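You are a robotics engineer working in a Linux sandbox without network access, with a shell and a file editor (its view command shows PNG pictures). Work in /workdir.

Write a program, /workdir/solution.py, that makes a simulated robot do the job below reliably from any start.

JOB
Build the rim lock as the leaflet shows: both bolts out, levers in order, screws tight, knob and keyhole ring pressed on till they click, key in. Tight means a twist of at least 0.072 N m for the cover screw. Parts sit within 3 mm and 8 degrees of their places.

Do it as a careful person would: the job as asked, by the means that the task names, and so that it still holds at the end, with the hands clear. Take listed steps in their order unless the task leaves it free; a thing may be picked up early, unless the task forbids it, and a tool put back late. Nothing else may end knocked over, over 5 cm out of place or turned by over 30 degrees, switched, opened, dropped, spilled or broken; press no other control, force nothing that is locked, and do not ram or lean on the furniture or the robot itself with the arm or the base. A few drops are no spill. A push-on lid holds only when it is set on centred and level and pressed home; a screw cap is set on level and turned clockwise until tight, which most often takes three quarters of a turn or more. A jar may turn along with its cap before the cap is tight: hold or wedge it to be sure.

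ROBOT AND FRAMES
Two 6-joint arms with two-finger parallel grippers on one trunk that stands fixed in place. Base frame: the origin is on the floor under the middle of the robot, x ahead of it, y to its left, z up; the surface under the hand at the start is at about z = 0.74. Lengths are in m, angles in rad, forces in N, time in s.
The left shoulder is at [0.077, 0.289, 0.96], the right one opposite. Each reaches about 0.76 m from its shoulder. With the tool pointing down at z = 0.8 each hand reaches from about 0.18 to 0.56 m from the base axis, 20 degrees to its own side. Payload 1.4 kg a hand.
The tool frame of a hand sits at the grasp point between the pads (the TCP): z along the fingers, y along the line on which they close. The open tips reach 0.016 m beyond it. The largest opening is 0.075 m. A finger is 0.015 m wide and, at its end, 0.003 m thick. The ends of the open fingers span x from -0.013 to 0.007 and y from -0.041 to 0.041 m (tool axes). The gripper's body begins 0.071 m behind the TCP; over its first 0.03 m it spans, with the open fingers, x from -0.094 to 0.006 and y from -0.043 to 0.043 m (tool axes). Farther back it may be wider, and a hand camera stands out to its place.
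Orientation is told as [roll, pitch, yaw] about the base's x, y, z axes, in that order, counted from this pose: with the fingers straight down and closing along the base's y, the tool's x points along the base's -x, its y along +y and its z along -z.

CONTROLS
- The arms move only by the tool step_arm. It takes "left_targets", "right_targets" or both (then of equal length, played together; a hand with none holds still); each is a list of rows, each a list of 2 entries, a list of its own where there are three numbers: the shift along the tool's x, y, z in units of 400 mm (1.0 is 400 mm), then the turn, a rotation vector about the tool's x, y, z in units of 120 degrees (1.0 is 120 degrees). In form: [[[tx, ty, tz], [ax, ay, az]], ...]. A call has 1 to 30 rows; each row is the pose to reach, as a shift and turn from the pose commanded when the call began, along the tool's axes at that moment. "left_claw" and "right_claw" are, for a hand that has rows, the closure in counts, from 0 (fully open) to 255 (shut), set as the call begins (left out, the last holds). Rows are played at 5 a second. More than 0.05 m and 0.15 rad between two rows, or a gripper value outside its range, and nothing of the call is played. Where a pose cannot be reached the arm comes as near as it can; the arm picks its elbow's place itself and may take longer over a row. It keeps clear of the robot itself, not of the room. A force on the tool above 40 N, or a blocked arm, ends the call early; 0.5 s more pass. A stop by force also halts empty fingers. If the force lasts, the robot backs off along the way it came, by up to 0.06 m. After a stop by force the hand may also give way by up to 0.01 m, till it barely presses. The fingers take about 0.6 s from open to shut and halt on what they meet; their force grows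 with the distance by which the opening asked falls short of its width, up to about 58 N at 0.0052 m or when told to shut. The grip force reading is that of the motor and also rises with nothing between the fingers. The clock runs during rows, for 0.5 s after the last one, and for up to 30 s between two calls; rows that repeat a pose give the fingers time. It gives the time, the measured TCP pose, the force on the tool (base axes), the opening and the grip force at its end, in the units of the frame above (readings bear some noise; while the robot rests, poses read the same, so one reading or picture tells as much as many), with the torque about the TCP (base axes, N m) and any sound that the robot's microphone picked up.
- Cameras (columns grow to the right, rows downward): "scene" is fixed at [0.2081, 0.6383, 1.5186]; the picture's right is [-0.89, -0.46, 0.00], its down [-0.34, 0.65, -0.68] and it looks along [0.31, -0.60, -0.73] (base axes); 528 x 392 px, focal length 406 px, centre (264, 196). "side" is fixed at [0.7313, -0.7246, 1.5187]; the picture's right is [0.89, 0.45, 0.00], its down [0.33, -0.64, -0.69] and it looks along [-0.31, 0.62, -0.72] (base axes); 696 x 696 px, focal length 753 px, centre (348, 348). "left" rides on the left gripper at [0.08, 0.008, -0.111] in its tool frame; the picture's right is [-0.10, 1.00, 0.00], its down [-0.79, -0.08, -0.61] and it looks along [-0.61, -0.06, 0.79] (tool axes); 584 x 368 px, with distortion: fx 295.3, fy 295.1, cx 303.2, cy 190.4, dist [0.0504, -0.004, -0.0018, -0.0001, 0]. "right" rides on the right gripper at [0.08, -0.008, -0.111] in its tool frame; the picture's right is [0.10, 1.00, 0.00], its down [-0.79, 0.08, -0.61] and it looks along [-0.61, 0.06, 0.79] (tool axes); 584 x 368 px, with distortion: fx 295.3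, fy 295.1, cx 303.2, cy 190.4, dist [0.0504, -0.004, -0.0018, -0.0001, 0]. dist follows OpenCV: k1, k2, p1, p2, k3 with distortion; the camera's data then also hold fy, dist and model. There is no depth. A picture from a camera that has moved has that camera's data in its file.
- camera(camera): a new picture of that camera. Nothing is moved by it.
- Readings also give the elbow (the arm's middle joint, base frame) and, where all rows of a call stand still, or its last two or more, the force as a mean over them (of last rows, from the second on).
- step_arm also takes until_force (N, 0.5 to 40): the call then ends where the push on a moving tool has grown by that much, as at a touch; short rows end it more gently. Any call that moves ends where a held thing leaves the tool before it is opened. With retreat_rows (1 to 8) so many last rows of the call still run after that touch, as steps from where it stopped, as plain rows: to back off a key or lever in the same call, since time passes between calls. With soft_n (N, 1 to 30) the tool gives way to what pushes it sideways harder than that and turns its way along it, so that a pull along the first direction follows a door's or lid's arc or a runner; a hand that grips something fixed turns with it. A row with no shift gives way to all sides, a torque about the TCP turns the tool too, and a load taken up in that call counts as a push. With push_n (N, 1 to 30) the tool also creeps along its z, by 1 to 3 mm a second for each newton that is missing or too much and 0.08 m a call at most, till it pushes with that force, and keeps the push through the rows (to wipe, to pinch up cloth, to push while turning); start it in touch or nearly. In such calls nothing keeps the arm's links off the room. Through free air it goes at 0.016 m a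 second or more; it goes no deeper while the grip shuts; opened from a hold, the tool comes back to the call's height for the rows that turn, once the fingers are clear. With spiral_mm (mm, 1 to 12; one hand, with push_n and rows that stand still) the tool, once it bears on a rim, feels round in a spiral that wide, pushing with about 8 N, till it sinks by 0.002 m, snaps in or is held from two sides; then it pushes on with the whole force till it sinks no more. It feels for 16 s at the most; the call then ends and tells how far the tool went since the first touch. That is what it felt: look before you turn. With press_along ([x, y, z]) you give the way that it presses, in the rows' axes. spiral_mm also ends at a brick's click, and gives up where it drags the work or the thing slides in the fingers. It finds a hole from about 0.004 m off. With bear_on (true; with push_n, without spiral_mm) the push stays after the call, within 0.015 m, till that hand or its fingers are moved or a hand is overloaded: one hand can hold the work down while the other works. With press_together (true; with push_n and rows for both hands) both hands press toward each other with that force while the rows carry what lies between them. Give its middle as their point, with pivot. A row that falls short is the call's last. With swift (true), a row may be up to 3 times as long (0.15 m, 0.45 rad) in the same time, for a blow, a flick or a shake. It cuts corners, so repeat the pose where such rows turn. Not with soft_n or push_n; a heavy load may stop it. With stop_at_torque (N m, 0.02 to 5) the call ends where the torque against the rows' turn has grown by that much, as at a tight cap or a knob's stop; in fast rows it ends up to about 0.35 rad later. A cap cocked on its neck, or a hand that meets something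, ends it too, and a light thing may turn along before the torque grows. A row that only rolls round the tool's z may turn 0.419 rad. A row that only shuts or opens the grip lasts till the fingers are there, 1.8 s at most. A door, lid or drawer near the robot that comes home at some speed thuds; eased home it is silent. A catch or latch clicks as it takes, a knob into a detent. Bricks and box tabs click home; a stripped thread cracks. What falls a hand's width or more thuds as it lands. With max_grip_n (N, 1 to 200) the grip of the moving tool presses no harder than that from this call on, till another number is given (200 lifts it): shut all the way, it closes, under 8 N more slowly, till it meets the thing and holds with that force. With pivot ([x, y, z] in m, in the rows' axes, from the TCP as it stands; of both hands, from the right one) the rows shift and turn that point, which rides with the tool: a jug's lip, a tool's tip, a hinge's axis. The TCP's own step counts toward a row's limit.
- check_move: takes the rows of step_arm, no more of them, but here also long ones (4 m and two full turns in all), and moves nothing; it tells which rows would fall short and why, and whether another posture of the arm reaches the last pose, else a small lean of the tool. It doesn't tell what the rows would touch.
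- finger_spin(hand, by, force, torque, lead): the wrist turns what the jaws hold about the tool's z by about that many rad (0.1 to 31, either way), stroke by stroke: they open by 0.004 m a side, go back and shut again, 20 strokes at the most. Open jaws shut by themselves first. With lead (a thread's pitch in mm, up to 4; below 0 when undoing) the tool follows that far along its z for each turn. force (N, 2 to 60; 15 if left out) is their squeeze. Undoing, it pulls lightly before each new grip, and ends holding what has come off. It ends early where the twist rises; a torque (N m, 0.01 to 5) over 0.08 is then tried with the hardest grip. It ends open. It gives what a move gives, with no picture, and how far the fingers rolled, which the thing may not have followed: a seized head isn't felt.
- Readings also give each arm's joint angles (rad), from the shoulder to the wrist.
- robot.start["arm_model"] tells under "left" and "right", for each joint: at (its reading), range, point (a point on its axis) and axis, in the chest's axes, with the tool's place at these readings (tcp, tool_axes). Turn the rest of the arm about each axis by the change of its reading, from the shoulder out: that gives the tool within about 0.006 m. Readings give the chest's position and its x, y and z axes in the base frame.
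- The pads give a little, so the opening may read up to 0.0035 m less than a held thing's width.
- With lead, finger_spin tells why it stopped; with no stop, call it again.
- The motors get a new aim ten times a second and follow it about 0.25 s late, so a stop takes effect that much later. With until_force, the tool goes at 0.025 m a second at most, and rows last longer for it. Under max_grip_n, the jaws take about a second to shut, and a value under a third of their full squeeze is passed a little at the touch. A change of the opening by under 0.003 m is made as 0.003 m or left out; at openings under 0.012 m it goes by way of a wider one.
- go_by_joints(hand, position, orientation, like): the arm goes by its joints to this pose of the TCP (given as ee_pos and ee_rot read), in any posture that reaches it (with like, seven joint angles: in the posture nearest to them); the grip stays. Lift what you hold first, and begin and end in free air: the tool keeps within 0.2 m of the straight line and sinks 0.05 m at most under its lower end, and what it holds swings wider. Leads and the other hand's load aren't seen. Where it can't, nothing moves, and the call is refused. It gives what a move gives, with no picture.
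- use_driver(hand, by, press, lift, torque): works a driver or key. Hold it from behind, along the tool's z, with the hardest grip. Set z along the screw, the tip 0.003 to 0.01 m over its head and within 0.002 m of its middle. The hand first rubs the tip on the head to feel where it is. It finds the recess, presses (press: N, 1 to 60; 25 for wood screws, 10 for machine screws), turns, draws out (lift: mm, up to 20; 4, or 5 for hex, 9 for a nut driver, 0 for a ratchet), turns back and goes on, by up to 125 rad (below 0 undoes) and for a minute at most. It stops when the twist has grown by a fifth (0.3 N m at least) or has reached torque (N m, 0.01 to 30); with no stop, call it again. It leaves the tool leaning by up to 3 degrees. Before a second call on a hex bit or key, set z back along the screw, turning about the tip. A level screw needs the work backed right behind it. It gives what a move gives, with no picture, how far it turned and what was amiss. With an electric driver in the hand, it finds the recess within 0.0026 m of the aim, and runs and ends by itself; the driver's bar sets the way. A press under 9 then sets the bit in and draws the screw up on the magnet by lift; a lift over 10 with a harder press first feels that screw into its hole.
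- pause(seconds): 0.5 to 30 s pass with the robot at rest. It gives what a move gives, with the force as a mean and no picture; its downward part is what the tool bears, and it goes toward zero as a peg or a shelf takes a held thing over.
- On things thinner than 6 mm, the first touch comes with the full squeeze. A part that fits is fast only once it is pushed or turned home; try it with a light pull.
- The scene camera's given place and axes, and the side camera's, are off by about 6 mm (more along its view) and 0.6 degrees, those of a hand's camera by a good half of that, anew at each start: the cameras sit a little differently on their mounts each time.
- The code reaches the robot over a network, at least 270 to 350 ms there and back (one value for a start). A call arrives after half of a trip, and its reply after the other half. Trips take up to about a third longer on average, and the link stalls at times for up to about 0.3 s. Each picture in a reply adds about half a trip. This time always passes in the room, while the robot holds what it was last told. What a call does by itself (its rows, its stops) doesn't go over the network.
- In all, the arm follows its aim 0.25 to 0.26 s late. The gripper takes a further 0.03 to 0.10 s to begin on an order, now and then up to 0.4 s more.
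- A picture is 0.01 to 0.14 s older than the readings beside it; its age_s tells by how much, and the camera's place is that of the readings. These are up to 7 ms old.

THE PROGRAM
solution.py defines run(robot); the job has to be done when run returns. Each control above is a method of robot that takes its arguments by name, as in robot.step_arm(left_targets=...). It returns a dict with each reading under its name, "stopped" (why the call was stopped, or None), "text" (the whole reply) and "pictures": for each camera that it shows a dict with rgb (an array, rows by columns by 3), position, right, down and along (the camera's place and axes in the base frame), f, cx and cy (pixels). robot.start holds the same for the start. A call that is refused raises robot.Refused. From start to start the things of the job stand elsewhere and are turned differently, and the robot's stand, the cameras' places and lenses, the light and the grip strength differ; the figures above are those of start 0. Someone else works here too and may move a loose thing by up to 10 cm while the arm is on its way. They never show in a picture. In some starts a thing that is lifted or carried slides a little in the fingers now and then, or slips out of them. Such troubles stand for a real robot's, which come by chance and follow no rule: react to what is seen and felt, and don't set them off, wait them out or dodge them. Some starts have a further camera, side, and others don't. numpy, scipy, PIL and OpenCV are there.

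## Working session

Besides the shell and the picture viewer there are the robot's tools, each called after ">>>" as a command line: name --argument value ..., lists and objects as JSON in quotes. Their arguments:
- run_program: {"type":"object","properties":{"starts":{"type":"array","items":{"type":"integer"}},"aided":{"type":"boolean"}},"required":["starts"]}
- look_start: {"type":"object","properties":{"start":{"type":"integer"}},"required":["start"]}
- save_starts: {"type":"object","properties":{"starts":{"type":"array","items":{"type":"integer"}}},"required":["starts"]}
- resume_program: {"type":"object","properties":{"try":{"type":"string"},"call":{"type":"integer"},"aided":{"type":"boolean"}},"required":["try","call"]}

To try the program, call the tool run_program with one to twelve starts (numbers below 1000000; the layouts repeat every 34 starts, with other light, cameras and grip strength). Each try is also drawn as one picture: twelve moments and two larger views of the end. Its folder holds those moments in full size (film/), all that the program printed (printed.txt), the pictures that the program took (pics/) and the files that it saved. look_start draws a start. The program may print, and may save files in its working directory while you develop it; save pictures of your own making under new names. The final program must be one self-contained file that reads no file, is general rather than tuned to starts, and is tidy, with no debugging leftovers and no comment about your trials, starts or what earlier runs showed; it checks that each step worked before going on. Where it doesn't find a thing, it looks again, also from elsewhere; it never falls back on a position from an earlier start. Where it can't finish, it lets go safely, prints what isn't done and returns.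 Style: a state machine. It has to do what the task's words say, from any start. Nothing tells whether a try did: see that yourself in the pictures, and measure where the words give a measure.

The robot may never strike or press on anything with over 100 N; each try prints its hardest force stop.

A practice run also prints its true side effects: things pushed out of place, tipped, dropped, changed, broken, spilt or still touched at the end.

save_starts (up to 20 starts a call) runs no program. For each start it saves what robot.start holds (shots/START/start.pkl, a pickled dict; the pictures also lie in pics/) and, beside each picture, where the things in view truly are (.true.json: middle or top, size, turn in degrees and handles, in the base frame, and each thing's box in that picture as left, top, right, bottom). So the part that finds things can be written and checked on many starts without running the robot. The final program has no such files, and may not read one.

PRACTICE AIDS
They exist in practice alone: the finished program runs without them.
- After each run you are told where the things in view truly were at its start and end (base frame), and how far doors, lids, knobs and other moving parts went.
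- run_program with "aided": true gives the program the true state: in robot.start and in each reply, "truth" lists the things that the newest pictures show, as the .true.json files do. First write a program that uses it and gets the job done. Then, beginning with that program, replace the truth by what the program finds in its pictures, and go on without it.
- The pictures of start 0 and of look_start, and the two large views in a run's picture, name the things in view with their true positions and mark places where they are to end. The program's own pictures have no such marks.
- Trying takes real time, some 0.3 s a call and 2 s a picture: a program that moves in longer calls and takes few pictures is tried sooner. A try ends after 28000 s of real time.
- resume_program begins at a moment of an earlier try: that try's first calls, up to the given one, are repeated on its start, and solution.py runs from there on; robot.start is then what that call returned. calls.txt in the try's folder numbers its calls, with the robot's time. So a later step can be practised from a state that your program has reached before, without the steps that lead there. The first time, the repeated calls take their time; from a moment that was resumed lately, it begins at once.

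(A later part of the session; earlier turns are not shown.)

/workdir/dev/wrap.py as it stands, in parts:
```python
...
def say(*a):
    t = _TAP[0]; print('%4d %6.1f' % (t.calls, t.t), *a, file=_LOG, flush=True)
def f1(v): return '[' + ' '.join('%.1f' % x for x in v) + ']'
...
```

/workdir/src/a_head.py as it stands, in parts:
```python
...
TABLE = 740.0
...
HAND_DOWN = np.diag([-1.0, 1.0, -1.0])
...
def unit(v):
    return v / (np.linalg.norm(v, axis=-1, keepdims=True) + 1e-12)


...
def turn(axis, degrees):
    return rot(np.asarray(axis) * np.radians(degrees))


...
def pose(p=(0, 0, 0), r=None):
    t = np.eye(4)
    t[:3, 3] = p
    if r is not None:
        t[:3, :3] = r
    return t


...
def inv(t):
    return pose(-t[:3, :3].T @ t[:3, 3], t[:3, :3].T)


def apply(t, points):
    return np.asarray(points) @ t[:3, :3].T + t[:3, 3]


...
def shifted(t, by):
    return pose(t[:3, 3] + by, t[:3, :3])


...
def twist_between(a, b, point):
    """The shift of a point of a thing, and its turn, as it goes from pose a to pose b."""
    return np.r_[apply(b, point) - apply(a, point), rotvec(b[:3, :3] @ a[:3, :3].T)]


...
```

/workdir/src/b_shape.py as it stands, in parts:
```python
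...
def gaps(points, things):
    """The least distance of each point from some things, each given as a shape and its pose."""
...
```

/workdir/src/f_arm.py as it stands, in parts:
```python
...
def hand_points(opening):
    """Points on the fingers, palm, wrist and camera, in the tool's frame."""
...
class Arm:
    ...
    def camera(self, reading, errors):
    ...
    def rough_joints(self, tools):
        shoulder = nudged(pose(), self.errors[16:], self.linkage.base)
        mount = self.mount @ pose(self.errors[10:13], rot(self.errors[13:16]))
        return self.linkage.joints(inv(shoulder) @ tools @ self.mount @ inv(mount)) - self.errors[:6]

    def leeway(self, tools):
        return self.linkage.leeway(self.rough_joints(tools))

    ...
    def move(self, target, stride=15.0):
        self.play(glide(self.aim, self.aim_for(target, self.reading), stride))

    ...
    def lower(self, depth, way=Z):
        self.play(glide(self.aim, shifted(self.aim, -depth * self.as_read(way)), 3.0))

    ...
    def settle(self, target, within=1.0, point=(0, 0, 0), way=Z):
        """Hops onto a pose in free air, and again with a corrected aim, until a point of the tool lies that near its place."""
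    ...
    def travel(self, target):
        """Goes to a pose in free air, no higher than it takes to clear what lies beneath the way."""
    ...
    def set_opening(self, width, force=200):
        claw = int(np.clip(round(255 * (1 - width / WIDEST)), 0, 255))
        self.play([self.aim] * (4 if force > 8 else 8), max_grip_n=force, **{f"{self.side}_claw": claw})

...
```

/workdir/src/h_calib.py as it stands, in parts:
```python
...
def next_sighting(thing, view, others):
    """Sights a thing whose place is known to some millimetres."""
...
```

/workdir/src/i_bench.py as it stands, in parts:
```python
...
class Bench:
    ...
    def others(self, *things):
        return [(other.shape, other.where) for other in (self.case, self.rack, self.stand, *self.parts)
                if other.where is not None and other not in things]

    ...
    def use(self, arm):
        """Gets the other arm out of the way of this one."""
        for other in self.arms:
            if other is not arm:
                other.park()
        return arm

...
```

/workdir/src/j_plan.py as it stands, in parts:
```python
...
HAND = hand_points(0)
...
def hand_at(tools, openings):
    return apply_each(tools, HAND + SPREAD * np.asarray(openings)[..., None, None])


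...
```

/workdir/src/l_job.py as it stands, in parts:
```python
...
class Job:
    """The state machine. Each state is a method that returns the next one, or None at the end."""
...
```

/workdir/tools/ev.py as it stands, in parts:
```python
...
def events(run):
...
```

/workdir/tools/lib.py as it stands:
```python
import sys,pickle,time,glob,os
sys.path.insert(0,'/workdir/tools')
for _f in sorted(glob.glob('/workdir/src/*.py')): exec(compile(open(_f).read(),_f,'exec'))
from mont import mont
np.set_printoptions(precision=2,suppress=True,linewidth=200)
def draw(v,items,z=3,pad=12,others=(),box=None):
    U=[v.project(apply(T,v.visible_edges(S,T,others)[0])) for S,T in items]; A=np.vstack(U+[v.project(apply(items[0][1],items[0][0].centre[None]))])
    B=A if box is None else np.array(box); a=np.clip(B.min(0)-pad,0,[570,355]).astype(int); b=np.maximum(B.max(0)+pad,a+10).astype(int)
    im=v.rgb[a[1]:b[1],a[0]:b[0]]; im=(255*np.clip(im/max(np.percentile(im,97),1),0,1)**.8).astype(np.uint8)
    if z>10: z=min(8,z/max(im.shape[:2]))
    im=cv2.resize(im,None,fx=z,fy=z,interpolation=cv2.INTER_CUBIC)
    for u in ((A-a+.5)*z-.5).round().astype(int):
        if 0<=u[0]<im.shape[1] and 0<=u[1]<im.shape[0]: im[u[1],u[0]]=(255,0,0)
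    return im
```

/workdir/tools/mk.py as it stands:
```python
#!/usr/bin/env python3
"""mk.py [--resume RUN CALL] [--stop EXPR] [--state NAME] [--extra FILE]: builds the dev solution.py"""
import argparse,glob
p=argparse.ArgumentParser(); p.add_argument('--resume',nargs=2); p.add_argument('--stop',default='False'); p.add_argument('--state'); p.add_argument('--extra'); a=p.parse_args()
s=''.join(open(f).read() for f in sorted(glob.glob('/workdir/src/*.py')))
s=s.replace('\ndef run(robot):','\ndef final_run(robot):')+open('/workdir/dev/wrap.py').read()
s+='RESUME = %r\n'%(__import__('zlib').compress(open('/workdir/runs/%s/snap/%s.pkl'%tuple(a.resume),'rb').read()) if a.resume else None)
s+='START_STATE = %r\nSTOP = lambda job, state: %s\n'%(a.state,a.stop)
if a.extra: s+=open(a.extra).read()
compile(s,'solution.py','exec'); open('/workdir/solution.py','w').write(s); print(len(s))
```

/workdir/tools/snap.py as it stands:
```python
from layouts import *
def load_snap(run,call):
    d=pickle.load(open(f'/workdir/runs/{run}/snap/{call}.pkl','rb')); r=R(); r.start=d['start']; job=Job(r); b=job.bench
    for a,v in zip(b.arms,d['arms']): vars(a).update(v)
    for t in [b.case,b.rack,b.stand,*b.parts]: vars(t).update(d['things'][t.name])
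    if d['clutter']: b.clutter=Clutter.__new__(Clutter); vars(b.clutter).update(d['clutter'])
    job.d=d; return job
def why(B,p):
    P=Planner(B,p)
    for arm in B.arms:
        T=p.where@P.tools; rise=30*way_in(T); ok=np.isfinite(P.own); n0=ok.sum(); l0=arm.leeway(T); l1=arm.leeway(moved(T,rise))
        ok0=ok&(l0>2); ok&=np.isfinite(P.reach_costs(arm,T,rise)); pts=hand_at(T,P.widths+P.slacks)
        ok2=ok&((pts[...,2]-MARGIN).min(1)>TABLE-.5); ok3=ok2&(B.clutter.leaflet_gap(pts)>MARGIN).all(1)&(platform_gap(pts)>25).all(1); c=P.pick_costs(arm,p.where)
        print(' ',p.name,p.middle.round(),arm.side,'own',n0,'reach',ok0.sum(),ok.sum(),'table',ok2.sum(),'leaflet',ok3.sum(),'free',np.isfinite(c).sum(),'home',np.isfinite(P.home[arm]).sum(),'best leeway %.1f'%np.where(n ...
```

```bash
cd /workdir && export OMP_NUM_THREADS=1 && awk '$1>=653 && $1<=668' runs/028_start19/log.txt | cut -c1-170; awk '$1>=691 && $1<=828' runs/028_start19/log.txt | grep "6.5 ->\|<step" | cut -c1-150 | awk '{print $1,$7,$10,$11,$12}' | tr '\n' ';'; python3 tools/ev.py 028_start19 2:all 12:SPINDLE 14:SPINDLE 15:SPINDLE 16:SPINDLE 16:all size=520
```

```text
 653 1264.1     opening left 22.8 -> 22.7 tool went [0.2 -0.4 -1.1]
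 654 1266.8     travel left 2.7 s [-0.6 -1.0 1.6][0.1 -0.2 -0.2] droop 
 656 1268.1    track v[1] SCREW score 0.30 moved [-0.9 0.3 -0.1][-0.0 0.0 -1.3]
 657 1270.3     opening left 16.8 -> 16.5 tool went [0.1 0.1 -0.0]
 658 1272.5       hop [-4.6 -8.5 -24.6] went [-3.5 -5.3 -24.2] 
 658 1272.5     settled in 1 [0.6 0.7 3.2][-0.2 -0.3 0.1]
 660 1273.8    track v[2] SCREW score 0.28 moved [-0.3 -0.6 -0.0][-0.0 0.0 -0.1]
 661 1276.4       hop [-1.2 -2.3 -5.8] went [-0.5 -3.6 -5.0] 
 662 1278.4       hop [-0.9 0.5 -3.5] went [0.4 0.1 -3.0] 
 663 1280.4       hop [-1.3 0.4 -0.7] went [-3.1 0.4 -2.7] 
 664 1282.5       hop [1.6 0.0 1.7] went [1.5 -0.0 2.6] 
 664 1282.5     settled in 4 [-0.3 -0.0 0.7][0.1 0.0 -0.1]
 665 1284.3       lower 13.6 went [1.3 -2.0 -6.8] strain [-3.8 -2.2 -8.3] tip above table 3.9
 666 1285.3       lower 2.5 went [-0.3 0.1 -0.5] strain [-3.5 -2.3 -10.3] tip above table 3.4
 666 1285.3     landed in 6 [2.5 1.3 4.8][0.1 -0.4 0.0]
 667 1288.3     opening left 0.0 -> 8.4 tool went [-1.1 -1.2 -1.0]
 668 1289.9     opening left 0.0 -> 7.6 tool went [0.2 -0.0 -0.1]
692 7.8 [-0.5 -0.1 -0.8];698 8.1 [0.2 0.0 -0.3];704 7.8 [-0.2 -0.0 -0.6];710 8.1 [-0.0 0.1 -0.3];716 7.8 [0.3 0.3 0.1];722 8.1 [0.3 0.3 0.2];728 7.6 [-0.5 -0.6 -0.0];734 7.8 [-0.4 -0.5 -1.3];747 8.1 [0.3 0.2 -0.8];753 7.6 [0.0 -0.4 -0.2];759 7.6 [0.1 -0.0 -0.5];765 7.6 [0.3 0.6 -0.4];771 7.6 [-0.8 -0.7 -0.3];777 7.6 [0.6 0.7 -0.4];797 7.8 [0.1 -0.2 0.1];803 7.6 [0.5 0.9 -0.2];809 7.6 [0.4 0.3 -0.1];
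```

View /tmp/a.png

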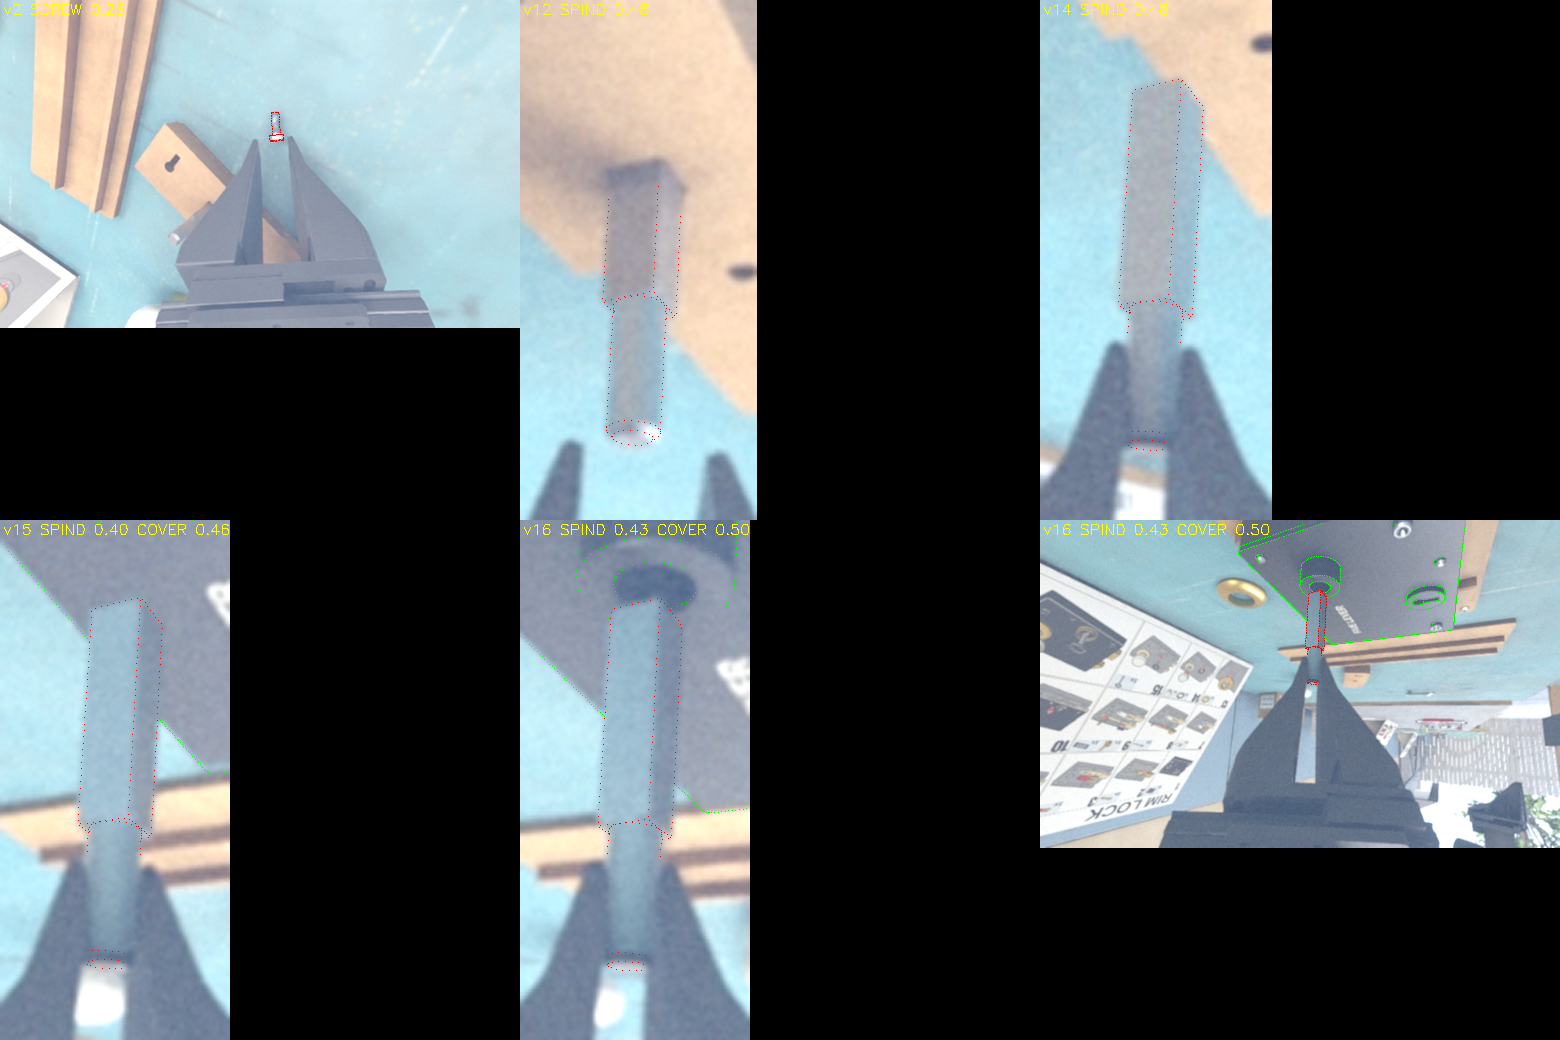

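```bash
cd /workdir && export OMP_NUM_THREADS=1 && cat > dev/x5.py <<'E'
def probe(self):
    arm = self.bench.use(self.bench.arms[0]); arm.set_opening(17)
    for yaw, tilts in ((0, (0, 12, 25, 40)), (0, (-10, -18, -26, -31)), (70, (-26, 0, 40))):
        for tilt in tilts:
            r = turn(Z, yaw) @ HAND_DOWN @ turn(Y, -tilt)
            t = pose((385, -350, 760), r); t = shifted(t, Z * (TABLE - hand_at(t, 17)[:, 2].min()))
            low = HAND[hand_at(t, 17)[:, 2].argmin()]
            if arm.leeway(t) < 2: say('skip', yaw, tilt); continue
            arm.travel(shifted(t, 20 * Z)); arm.settle(shifted(t, 7 * Z), 3.0)
            hs = []
            for k in range(5):
                arm.lower(2.5); hs.append(hand_at(arm.tool, 17)[:, 2].min() - TABLE)
            say('PROBE yaw', yaw, 'tilt', tilt, 'lowest', low, f1(hs)); arm.move(shifted(t, 20 * Z))
Job.probe = probe
E
python3 tools/mk.py --resume 016_start19 404 --state probe --extra dev/x5.py
```

```text
205131
```

>>> resume_program --try "016_start19" --call 404

```text
start 19: the program ran to its end; ended at 862 s after 89 calls; force stops 0; side effects: none; picture: runs/029_start19/film.png
truly, at the start (base frame, m): brass deadbolt middle [0.256, -0.072, 0.749], turned -103.0 degrees; red lock lever middle [0.503, -0.01, 0.755], turned -90.0 degrees; yellow lock lever middle [0.329, -0.01, 0.755], turned -90.0 degrees; green lock lever middle [0.561, -0.01, 0.755], turned -90.0 degrees; blue lock lever middle [0.445, -0.01, 0.755], turned -90.0 degrees; white lock lever middle [0.387, -0.01, 0.755], turned -90.0 degrees; bevelled brass bolt middle [0.282, -0.308, 0.748], turned 62.0 degrees; latch spring middle [0.506, -0.315, 0.746], turned -176.0 degrees; brass follower middle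 [0.418, -0.314, 0.75], turned -8.0 degrees; black lock cover middle [0.531, -0.458, 0.761], turned -100.0 degrees; square spindle middle [0.519, 0.116, 0.771], turned -110.0 degrees; brass knob rose middle [0.537, -0.197, 0.744], turned -6.0 degrees; long bit key middle [0.413, 0.337, 0.743], turned -133.0 degrees; cover screw middle [0.586, -0.117, 0.744], turned 99.0 degrees; cover screw middle [0.45, 0.132, 0.744], turned -146.0 degrees; white china knob middle [0.637, 0.118, 0.764], turned 24.0 degrees
truly, at the end (base frame, m): brass deadbolt middle [0.403, -0.17, 0.761], turned -90.0 degrees; red lock lever middle [0.402, -0.191, 0.756], turned -88.0 degrees; yellow lock lever middle [0.403, -0.191, 0.759], turned -90.0 degrees; green lock lever middle [0.404, -0.19, 0.762], turned -90.0 degrees; blue lock lever middle [0.403, -0.191, 0.765], turned -90.0 degrees; white lock lever middle [0.404, -0.191, 0.768], turned -90.0 degrees; bevelled brass bolt middle [0.453, -0.183, 0.76], turned -90.0 degrees; latch spring middle [0.506, -0.315, 0.746], turned -176.0 degrees; brass follower middle [0.444, -0.244, 0.761], turned -90.0 degrees; black lock cover middle [0.532, -0.458, 0.761], turned -100.0 degrees; square spindle middle [0.519, 0.116, 0.771], turned -110.0 degrees; brass knob rose middle [0.537, -0.197, 0.744], turned -6.0 degrees; long bit key middle [0.413, 0.337, 0.743], turned -133.0 degrees; cover screw middle [0.586, -0.117, 0.744], turned 99.0 degrees; cover screw middle [0.45, 0.132, 0.744], turned -146.0 degrees; white china knob middle [0.637, 0.118, 0.764], turned 24.0 degrees
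calls 493 sim 861 real 126 fitted 8
```

```bash
cd /workdir && export OMP_NUM_THREADS=1 && grep "PROBE\|skip\|Error\|Setback" runs/029_start19/log.txt | cut -c1-200; cat > /tmp/t.py <<'E'
import sys; sys.path.insert(0,'/workdir/tools')
from snap import *
import ev
j=load_snap('028_start19',673); B=j.bench
V,F=ev.events('028_start19'); T=V[3].tool
P=hand_at(T,8.0)
for t in [B.case,B.rack,B.stand,*B.parts]:
    if t.where is not None:
        g=gaps(P,[(t.shape,t.where)])
        if g.min()<12: print(t.name,g.min(),HAND[g.argmin()])
s=B.named['spindle']; print('spindle top in tool',apply(inv(T),apply(s.where,(0,0,54))).round(1), 'tool axes',T[:3,:3].round(2))
E
python3 /tmp/t.py
```

```text
 412  743.2 PROBE yaw 0 tilt 0 lowest [-6.8  0.  16. ] [5.0 2.6 0.4 -1.7 -2.4]
 420  754.1 PROBE yaw 0 tilt 12 lowest [ 5.1  0.  16. ] [5.1 2.4 -0.2 -1.7 -2.0]
 428  764.9 PROBE yaw 0 tilt 25 lowest [ 5.1  0.  16. ] [4.3 1.9 -0.3 -1.8 -1.9]
 436  776.0 PROBE yaw 0 tilt 40 lowest [ 5.1  0.  16. ] [3.9 1.7 -0.6 -1.7 -2.0]
 444  789.1 PROBE yaw 0 tilt -10 lowest [-6.8  0.  16. ] [5.4 3.3 0.6 -1.7 -1.9]
 452  799.7 PROBE yaw 0 tilt -18 lowest [-6.8  0.  16. ] [4.5 2.1 -0.1 -1.5 -1.6]
 460  810.7 PROBE yaw 0 tilt -26 lowest [-6.8  0.  16. ] [5.4 3.4 0.6 -1.0 -1.1]
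 468  821.9 PROBE yaw 0 tilt -31 lowest [-6.8  0.  16. ] [6.6 4.3 2.2 -0.7 -1.1]
 476  837.2 PROBE yaw 70 tilt -26 lowest [-6.8  0.  16. ] [4.8 3.3 3.1 3.2 3.0]
 484  848.6 PROBE yaw 70 tilt 0 lowest [-6.8  0.  16. ] [5.8 3.0 0.7 -2.0 -2.2]
 492  860.2 PROBE yaw 70 tilt 40 lowest [ 5.1  0.  16. ] [5.4 3.4 -0.1 -0.8 -0.9]
spindle top in tool [-31.8 -58.4 -36.4] tool axes [[-0.85 -0.47 -0.21]
 [-0.37  0.84 -0.4 ]
 [ 0.37 -0.26 -0.89]]
```

```bash
cd /workdir && export OMP_NUM_THREADS=1 && cat > /tmp/t.py <<'E'
import sys; sys.path.insert(0,'/workdir/tools')
from snap import *
import ev
j=load_snap('028_start19',652); B=j.bench
V,F=ev.events('028_start19')
for k in range(5):
    v=V[k]
    for t in (B.rack,B.stand,B.named['spindle']):
        s=next_sighting(t,v,B.others(t))
        if s: 
            m=twist_between(t.where,v.camera@s.seen,t.shape.centre); print(k,v.side,t.name,'%.2f'%s.score,m[:3].round(1),np.degrees(m[3:]).round(1), 'sight',unit(t.middle-v.eye).round(2))
print([np.round(np.degrees(a.errors[:6]),1) for a in B.arms],[a.errors[6:10] for a in B.arms],[a.errors[10:13].round(1) for a in B.arms])
E
python3 /tmp/t.py; python3 tools/ev.py 028_start19 2:200,60,420,260 3:200,60,420,260 4:200,60,420,260 size=520
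```

```text
0 left lever rack 0.65 [ 2.3  0.5 -0.3] [-0.7  0.4 -0.2] sight [ 0.25 -0.65 -0.72]
0 left spindle stand 0.74 [ 1.2  0.1 -0.4] [-0.5 -0.3 -0.1] sight [ 0.62 -0.1  -0.78]
1 left lever rack 0.66 [ 1.4 -0.1 -0.9] [-0.6  0.4 -0.1] sight [ 0.13 -0.69 -0.71]
1 left spindle stand 0.74 [-0.1  0.3 -0.1] [-0.3 -0.  -0.1] sight [ 0.53 -0.15 -0.83]
2 left lever rack 0.65 [ 0.3 -0.6 -0.5] [-0.4  0.3 -0.1] sight [ 0.15 -0.73 -0.66]
3 left lever rack 0.65 [ 0.5 -1.2 -0.5] [-0.5  0.2 -0.2] sight [ 0.17 -0.76 -0.63]
4 left lever rack 0.67 [ 0.9 -0.  -0.5] [-0.6  0.3 -0.1] sight [ 0.15 -0.66 -0.73]
[array([-0.2,  0.1, -0.3, -1.3,  0.6,  0.6]), array([-0. ,  0.2, -0.6, -1.3, -0.6,  1.1])] [array([0., 0., 0., 0.]), array([0., 0., 0., 0.])] [array([0.1, 0.2, 0.9]), array([ 0.1,  0.5, -1.5])]
```

View /tmp/a.png

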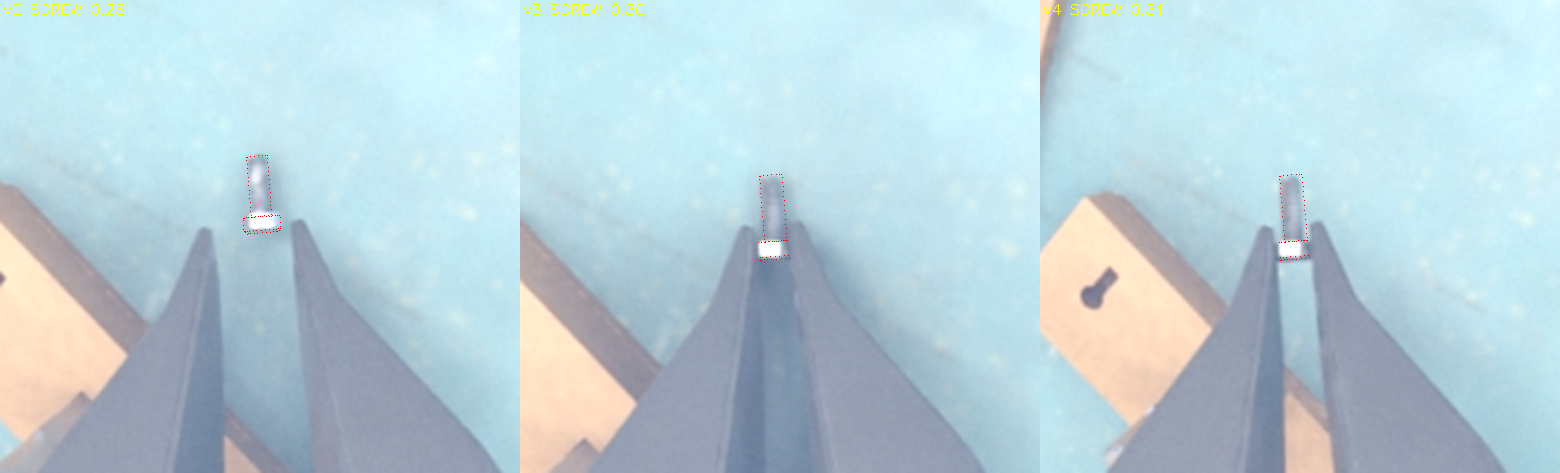

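```bash
cd /workdir && export OMP_NUM_THREADS=1 && cat > /tmp/t.py <<'E'
import sys; sys.path.insert(0,'/workdir/tools')
from snap import *
import ev
j=load_snap('016_start19',404); B=j.bench
r = turn(Z, 70) @ HAND_DOWN @ turn(Y, 26); t = pose((385, -350, 760), r); t = shifted(t, Z * (TABLE+3.1 - hand_at(t, 17)[:, 2].min()))
def near(T,B):
  for th in [B.case,B.rack,B.stand,*B.parts]:
    if th.where is None: continue
    S=th.shape; pts=S.origin+(np.argwhere(S.voxels[::4,::4,::4])*4+.5)*.5
    P=apply(inv(T)@th.where,pts)
    for lo,hi in ((-20,0),(-40,-20),(-55,-40),(-71,-55),(-100,-71),(-200,-100)):
        Q=P[(P[:,2]>lo)&(P[:,2]<=hi)&(abs(P[:,1])<70)&(P[:,0]>-130)&(P[:,0]<40)]
        if len(Q): k=np.argmin(np.hypot(np.maximum(abs(Q[:,0]+44)-40,0),Q[:,1])); print(th.name,(lo,hi),Q[k].round(0), 'n',len(Q))
near(t,B); print(np.degrees(B.arms[0].rough_joints(t)).round())
j=load_snap('028_start19',673); V,F=ev.events('028_start19'); print(); near(V[3].tool,j.bench); a=j.bench.arms[1]; print(np.degrees(a.rough_joints(V[3].tool)).round(), np.degrees(a.linkage.limits).round().tolist(), a.linkage.lengths, a.linkage.wrist)
E
python3 /tmp/t.py; ls runs/028_start19/pics | head -20
```

```text
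case (-20, 0) [-62.  -0.  -9.] n 3426
case (-40, -20) [-83.  -0. -21.] n 10007
case (-55, -40) [-67.   0. -42.] n 4651
case (-71, -55) [-114.   21.  -65.] n 414
case (-100, -71) [-127.  -41.  -71.] n 4
deadbolt (-55, -40) [-116.   12.  -48.] n 74
deadbolt (-71, -55) [-130.   18.  -55.] n 2
red lever (-55, -40) [-113.   18.  -50.] n 45
red lever (-71, -55) [-123.   16.  -55.] n 45
yellow lever (-55, -40) [-112.   18.  -53.] n 22
yellow lever (-71, -55) [-116.   15.  -55.] n 77
green lever (-55, -40) [-109.   23.  -55.] n 1
green lever (-71, -55) [-110.   18.  -56.] n 108
blue lever (-71, -55) [-109.   18.  -58.] n 117
white lever (-71, -55) [-108.   18.  -61.] n 114
white lever (-100, -71) [-129.   18.  -71.] n 13
latch (-55, -40) [-99. -33. -54.] n 183
latch (-71, -55) [-99. -33. -55.] n 27
follower (-55, -40) [-97.  -8. -54.] n 306
follower (-71, -55) [-96.  -8. -56.] n 153
[  9.  46.   1. -31. -23.  58.]

spindle stand (-20, 0) [-83.  -0. -13.] n 3113
spindle stand (-40, -20) [-84.   1. -20.] n 1725
spindle (-20, 0) [-47. -43.  -1.] n 174
spindle (-40, -20) [-37. -50. -20.] n 114
[-10.  67. -43. -13. -25.  33.] [[-173.0, 148.0], [-88.0, 118.0], [-102.0, 71.0], [-164.0, 12.0], [-88.0, 88.0], [-118.0, 118.0]] [ 19.97 263.97 252.24  73.97] [ -43.98   -0.02 -166.36]
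709_right.json
709_right.png
714_left.json
714_left.png
718_left.json
718_left.png
722_left.json
722_left.png
733_left.json
733_left.png
736_left.json
736_left.png
739_left.json
739_left.png
742_left.json
742_left.png
752_right.json
752_right.png
809_right.json
809_right.png
```

```bash
cd /workdir && export OMP_NUM_THREADS=1 && cat > dev/x5.py <<'E'
def probe(self):
    R0 = np.array([[-0.85, -0.47, -0.21], [-0.37, 0.84, -0.4], [0.37, -0.26, -0.89]]); R0 = Rotation.from_matrix(R0).as_matrix()
    for k, spot, cases in ((1, (330, 230), ((0, 0, 0), (0, -22, 0), (0, -22, 15), (0, -22, -15), (0, 0, 15), (0, 0, -15), (0, 35, 0))), (1, (440, 185), ((0, 0, 0), None)), (0, (385, -370), ((0, -22, 15), (0, -22, -15), (0, 0, 15), (0, 0, -15)))):
        arm = self.bench.use(self.bench.arms[k]); arm.set_opening(17)
        for c in cases:
            r = R0 if c is None else turn(Z, c[0]) @ turn(X, c[2]) @ HAND_DOWN @ turn(Y, -c[1])
            t = pose((*spot, 760), r); t = shifted(t, Z * (TABLE - hand_at(t, 17)[:, 2].min()))
            low = hand_points(17)[hand_at(t, 17)[:, 2].argmin()]
            if arm.leeway(t) < 2 or gaps(hand_at(t, 17), self.bench.others()).min() < 5: say('skip', c); continue
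            arm.travel(shifted(t, 20 * Z)); arm.settle(shifted(t, 8 * Z), 3.0)
            hs = []
            for _ in range(5):
                arm.lower(2.7); hs.append(hand_at(arm.tool, 17)[:, 2].min() - TABLE)
            say('PROBE', arm.side, spot, c, 'lowest', low, f1(hs)); arm.move(shifted(t, 20 * Z))
    for a in self.bench.arms: say('PROBE mount', a.side, f1(a.mount[:3, 3]), f1(a.errors[10:13]))
Job.probe = probe
E
python3 tools/mk.py --resume 016_start19 404 --state probe --extra dev/x5.py
```

```text
205601
```

>>> resume_program --try "016_start19" --call 404

```text
start 19: the program ran to its end; ended at 886 s after 101 calls; force stops 0; side effects: none; picture: runs/030_start19/film.png
truly, at the start (base frame, m): brass deadbolt middle [0.256, -0.072, 0.749], turned -103.0 degrees; red lock lever middle [0.503, -0.01, 0.755], turned -90.0 degrees; yellow lock lever middle [0.329, -0.01, 0.755], turned -90.0 degrees; green lock lever middle [0.561, -0.01, 0.755], turned -90.0 degrees; blue lock lever middle [0.445, -0.01, 0.755], turned -90.0 degrees; white lock lever middle [0.387, -0.01, 0.755], turned -90.0 degrees; bevelled brass bolt middle [0.282, -0.308, 0.748], turned 62.0 degrees; latch spring middle [0.506, -0.315, 0.746], turned -176.0 degrees; brass follower middle [0.418, -0.314, 0.75], turned -8.0 degrees; black lock cover middle [0.531, -0.458, 0.761], turned -100.0 degrees; square spindle middle [0.519, 0.116, 0.771], turned -110.0 degrees; brass knob rose middle [0.537, -0.197, 0.744], turned -6.0 degrees; long bit key middle [0.413, 0.337, 0.743], turned -133.0 degrees; cover screw middle [0.586, -0.117, 0.744], turned 99.0 degrees; cover screw middle [0.45, 0.132, 0.744], turned -146.0 degrees; white china knob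 middle [0.637, 0.118, 0.764], turned 24.0 degrees
truly, at the end (base frame, m): brass deadbolt middle [0.403, -0.17, 0.761], turned -90.0 degrees; red lock lever middle [0.402, -0.191, 0.756], turned -88.0 degrees; yellow lock lever middle [0.403, -0.191, 0.759], turned -90.0 degrees; green lock lever middle [0.404, -0.19, 0.762], turned -90.0 degrees; blue lock lever middle [0.403, -0.191, 0.765], turned -90.0 degrees; white lock lever middle [0.404, -0.191, 0.768], turned -90.0 degrees; bevelled brass bolt middle [0.453, -0.183, 0.76], turned -90.0 degrees; latch spring middle [0.506, -0.315, 0.746], turned -176.0 degrees; brass follower middle [0.444, -0.244, 0.761], turned -90.0 degrees; black lock cover middle [0.531, -0.458, 0.761], turned -100.0 degrees; square spindle middle [0.519, 0.116, 0.771], turned -110.0 degrees; brass knob rose middle [0.537, -0.197, 0.744], turned -6.0 degrees; long bit key middle [0.413, 0.337, 0.743], turned -133.0 degrees; cover screw middle [0.45, 0.132, 0.744], turned -146.0 degrees; white china knob middle [0.637, 0.118, 0.764], turned 24.0 degrees; brass keyhole ring middle [0.384, -0.448, 0.744], turned -79.0 degrees
calls 505 sim 885 real 112 fitted 8
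```

```bash
cd /workdir && grep "PROBE\|skip\|Error\|Setback" runs/030_start19/log.txt | cut -c1-200
```

```text
 413  747.0 PROBE left (330, 230) (0, 0, 0) lowest [-6.8  8.5 16. ] [5.6 3.7 3.6 3.5 3.4]
 421  758.0 PROBE left (330, 230) (0, -22, 0) lowest [-6.8  8.5 16. ] [5.3 4.3 4.3 4.2 4.1]
 429  768.4 PROBE left (330, 230) (0, -22, 15) lowest [ -6.8 -11.3  16. ] [5.5 4.6 4.5 4.5 4.4]
 437  780.2 PROBE left (330, 230) (0, -22, -15) lowest [-6.8 11.3 16. ] [5.9 4.5 4.3 4.3 4.2]
 445  792.3 PROBE left (330, 230) (0, 0, 15) lowest [ -6.8 -11.3  16. ] [5.2 3.8 3.7 3.3 3.4]
 453  803.3 PROBE left (330, 230) (0, 0, -15) lowest [-6.8 11.3 16. ] [5.6 3.5 3.5 3.4 3.2]
 461  815.3 PROBE left (330, 230) (0, 35, 0) lowest [ 5.1  8.5 16. ] [4.5 3.5 3.3 3.2 2.9]
 470  829.9 PROBE left (440, 185) (0, 0, 0) lowest [-6.8  8.5 16. ] [6.0 3.4 3.2 3.1 3.0]
 478  841.7 PROBE left (440, 185) None lowest [-6.8 11.3 16. ] [6.2 4.3 4.0 3.5 3.6]
 481  849.0 skip (0, -22, 15)
 488  860.4 PROBE right (385, -370) (0, -22, -15) lowest [-6.8 11.3 16. ] [6.4 3.6 1.1 -1.1 -1.2]
 496  872.9 PROBE right (385, -370) (0, 0, 15) lowest [ -6.8 -11.3  16. ] [5.6 3.0 0.1 -1.9 -2.0]
 504  884.2 PROBE right (385, -370) (0, 0, -15) lowest [-6.8 11.3 16. ] [6.5 3.2 0.7 -2.0 -2.1]
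 505  885.4 PROBE mount right [81.0 -8.8 -113.5] [0.1 0.2 0.9]
 505  885.4 PROBE mount left [81.3 6.0 -109.2] [0.1 0.5 -1.5]
```

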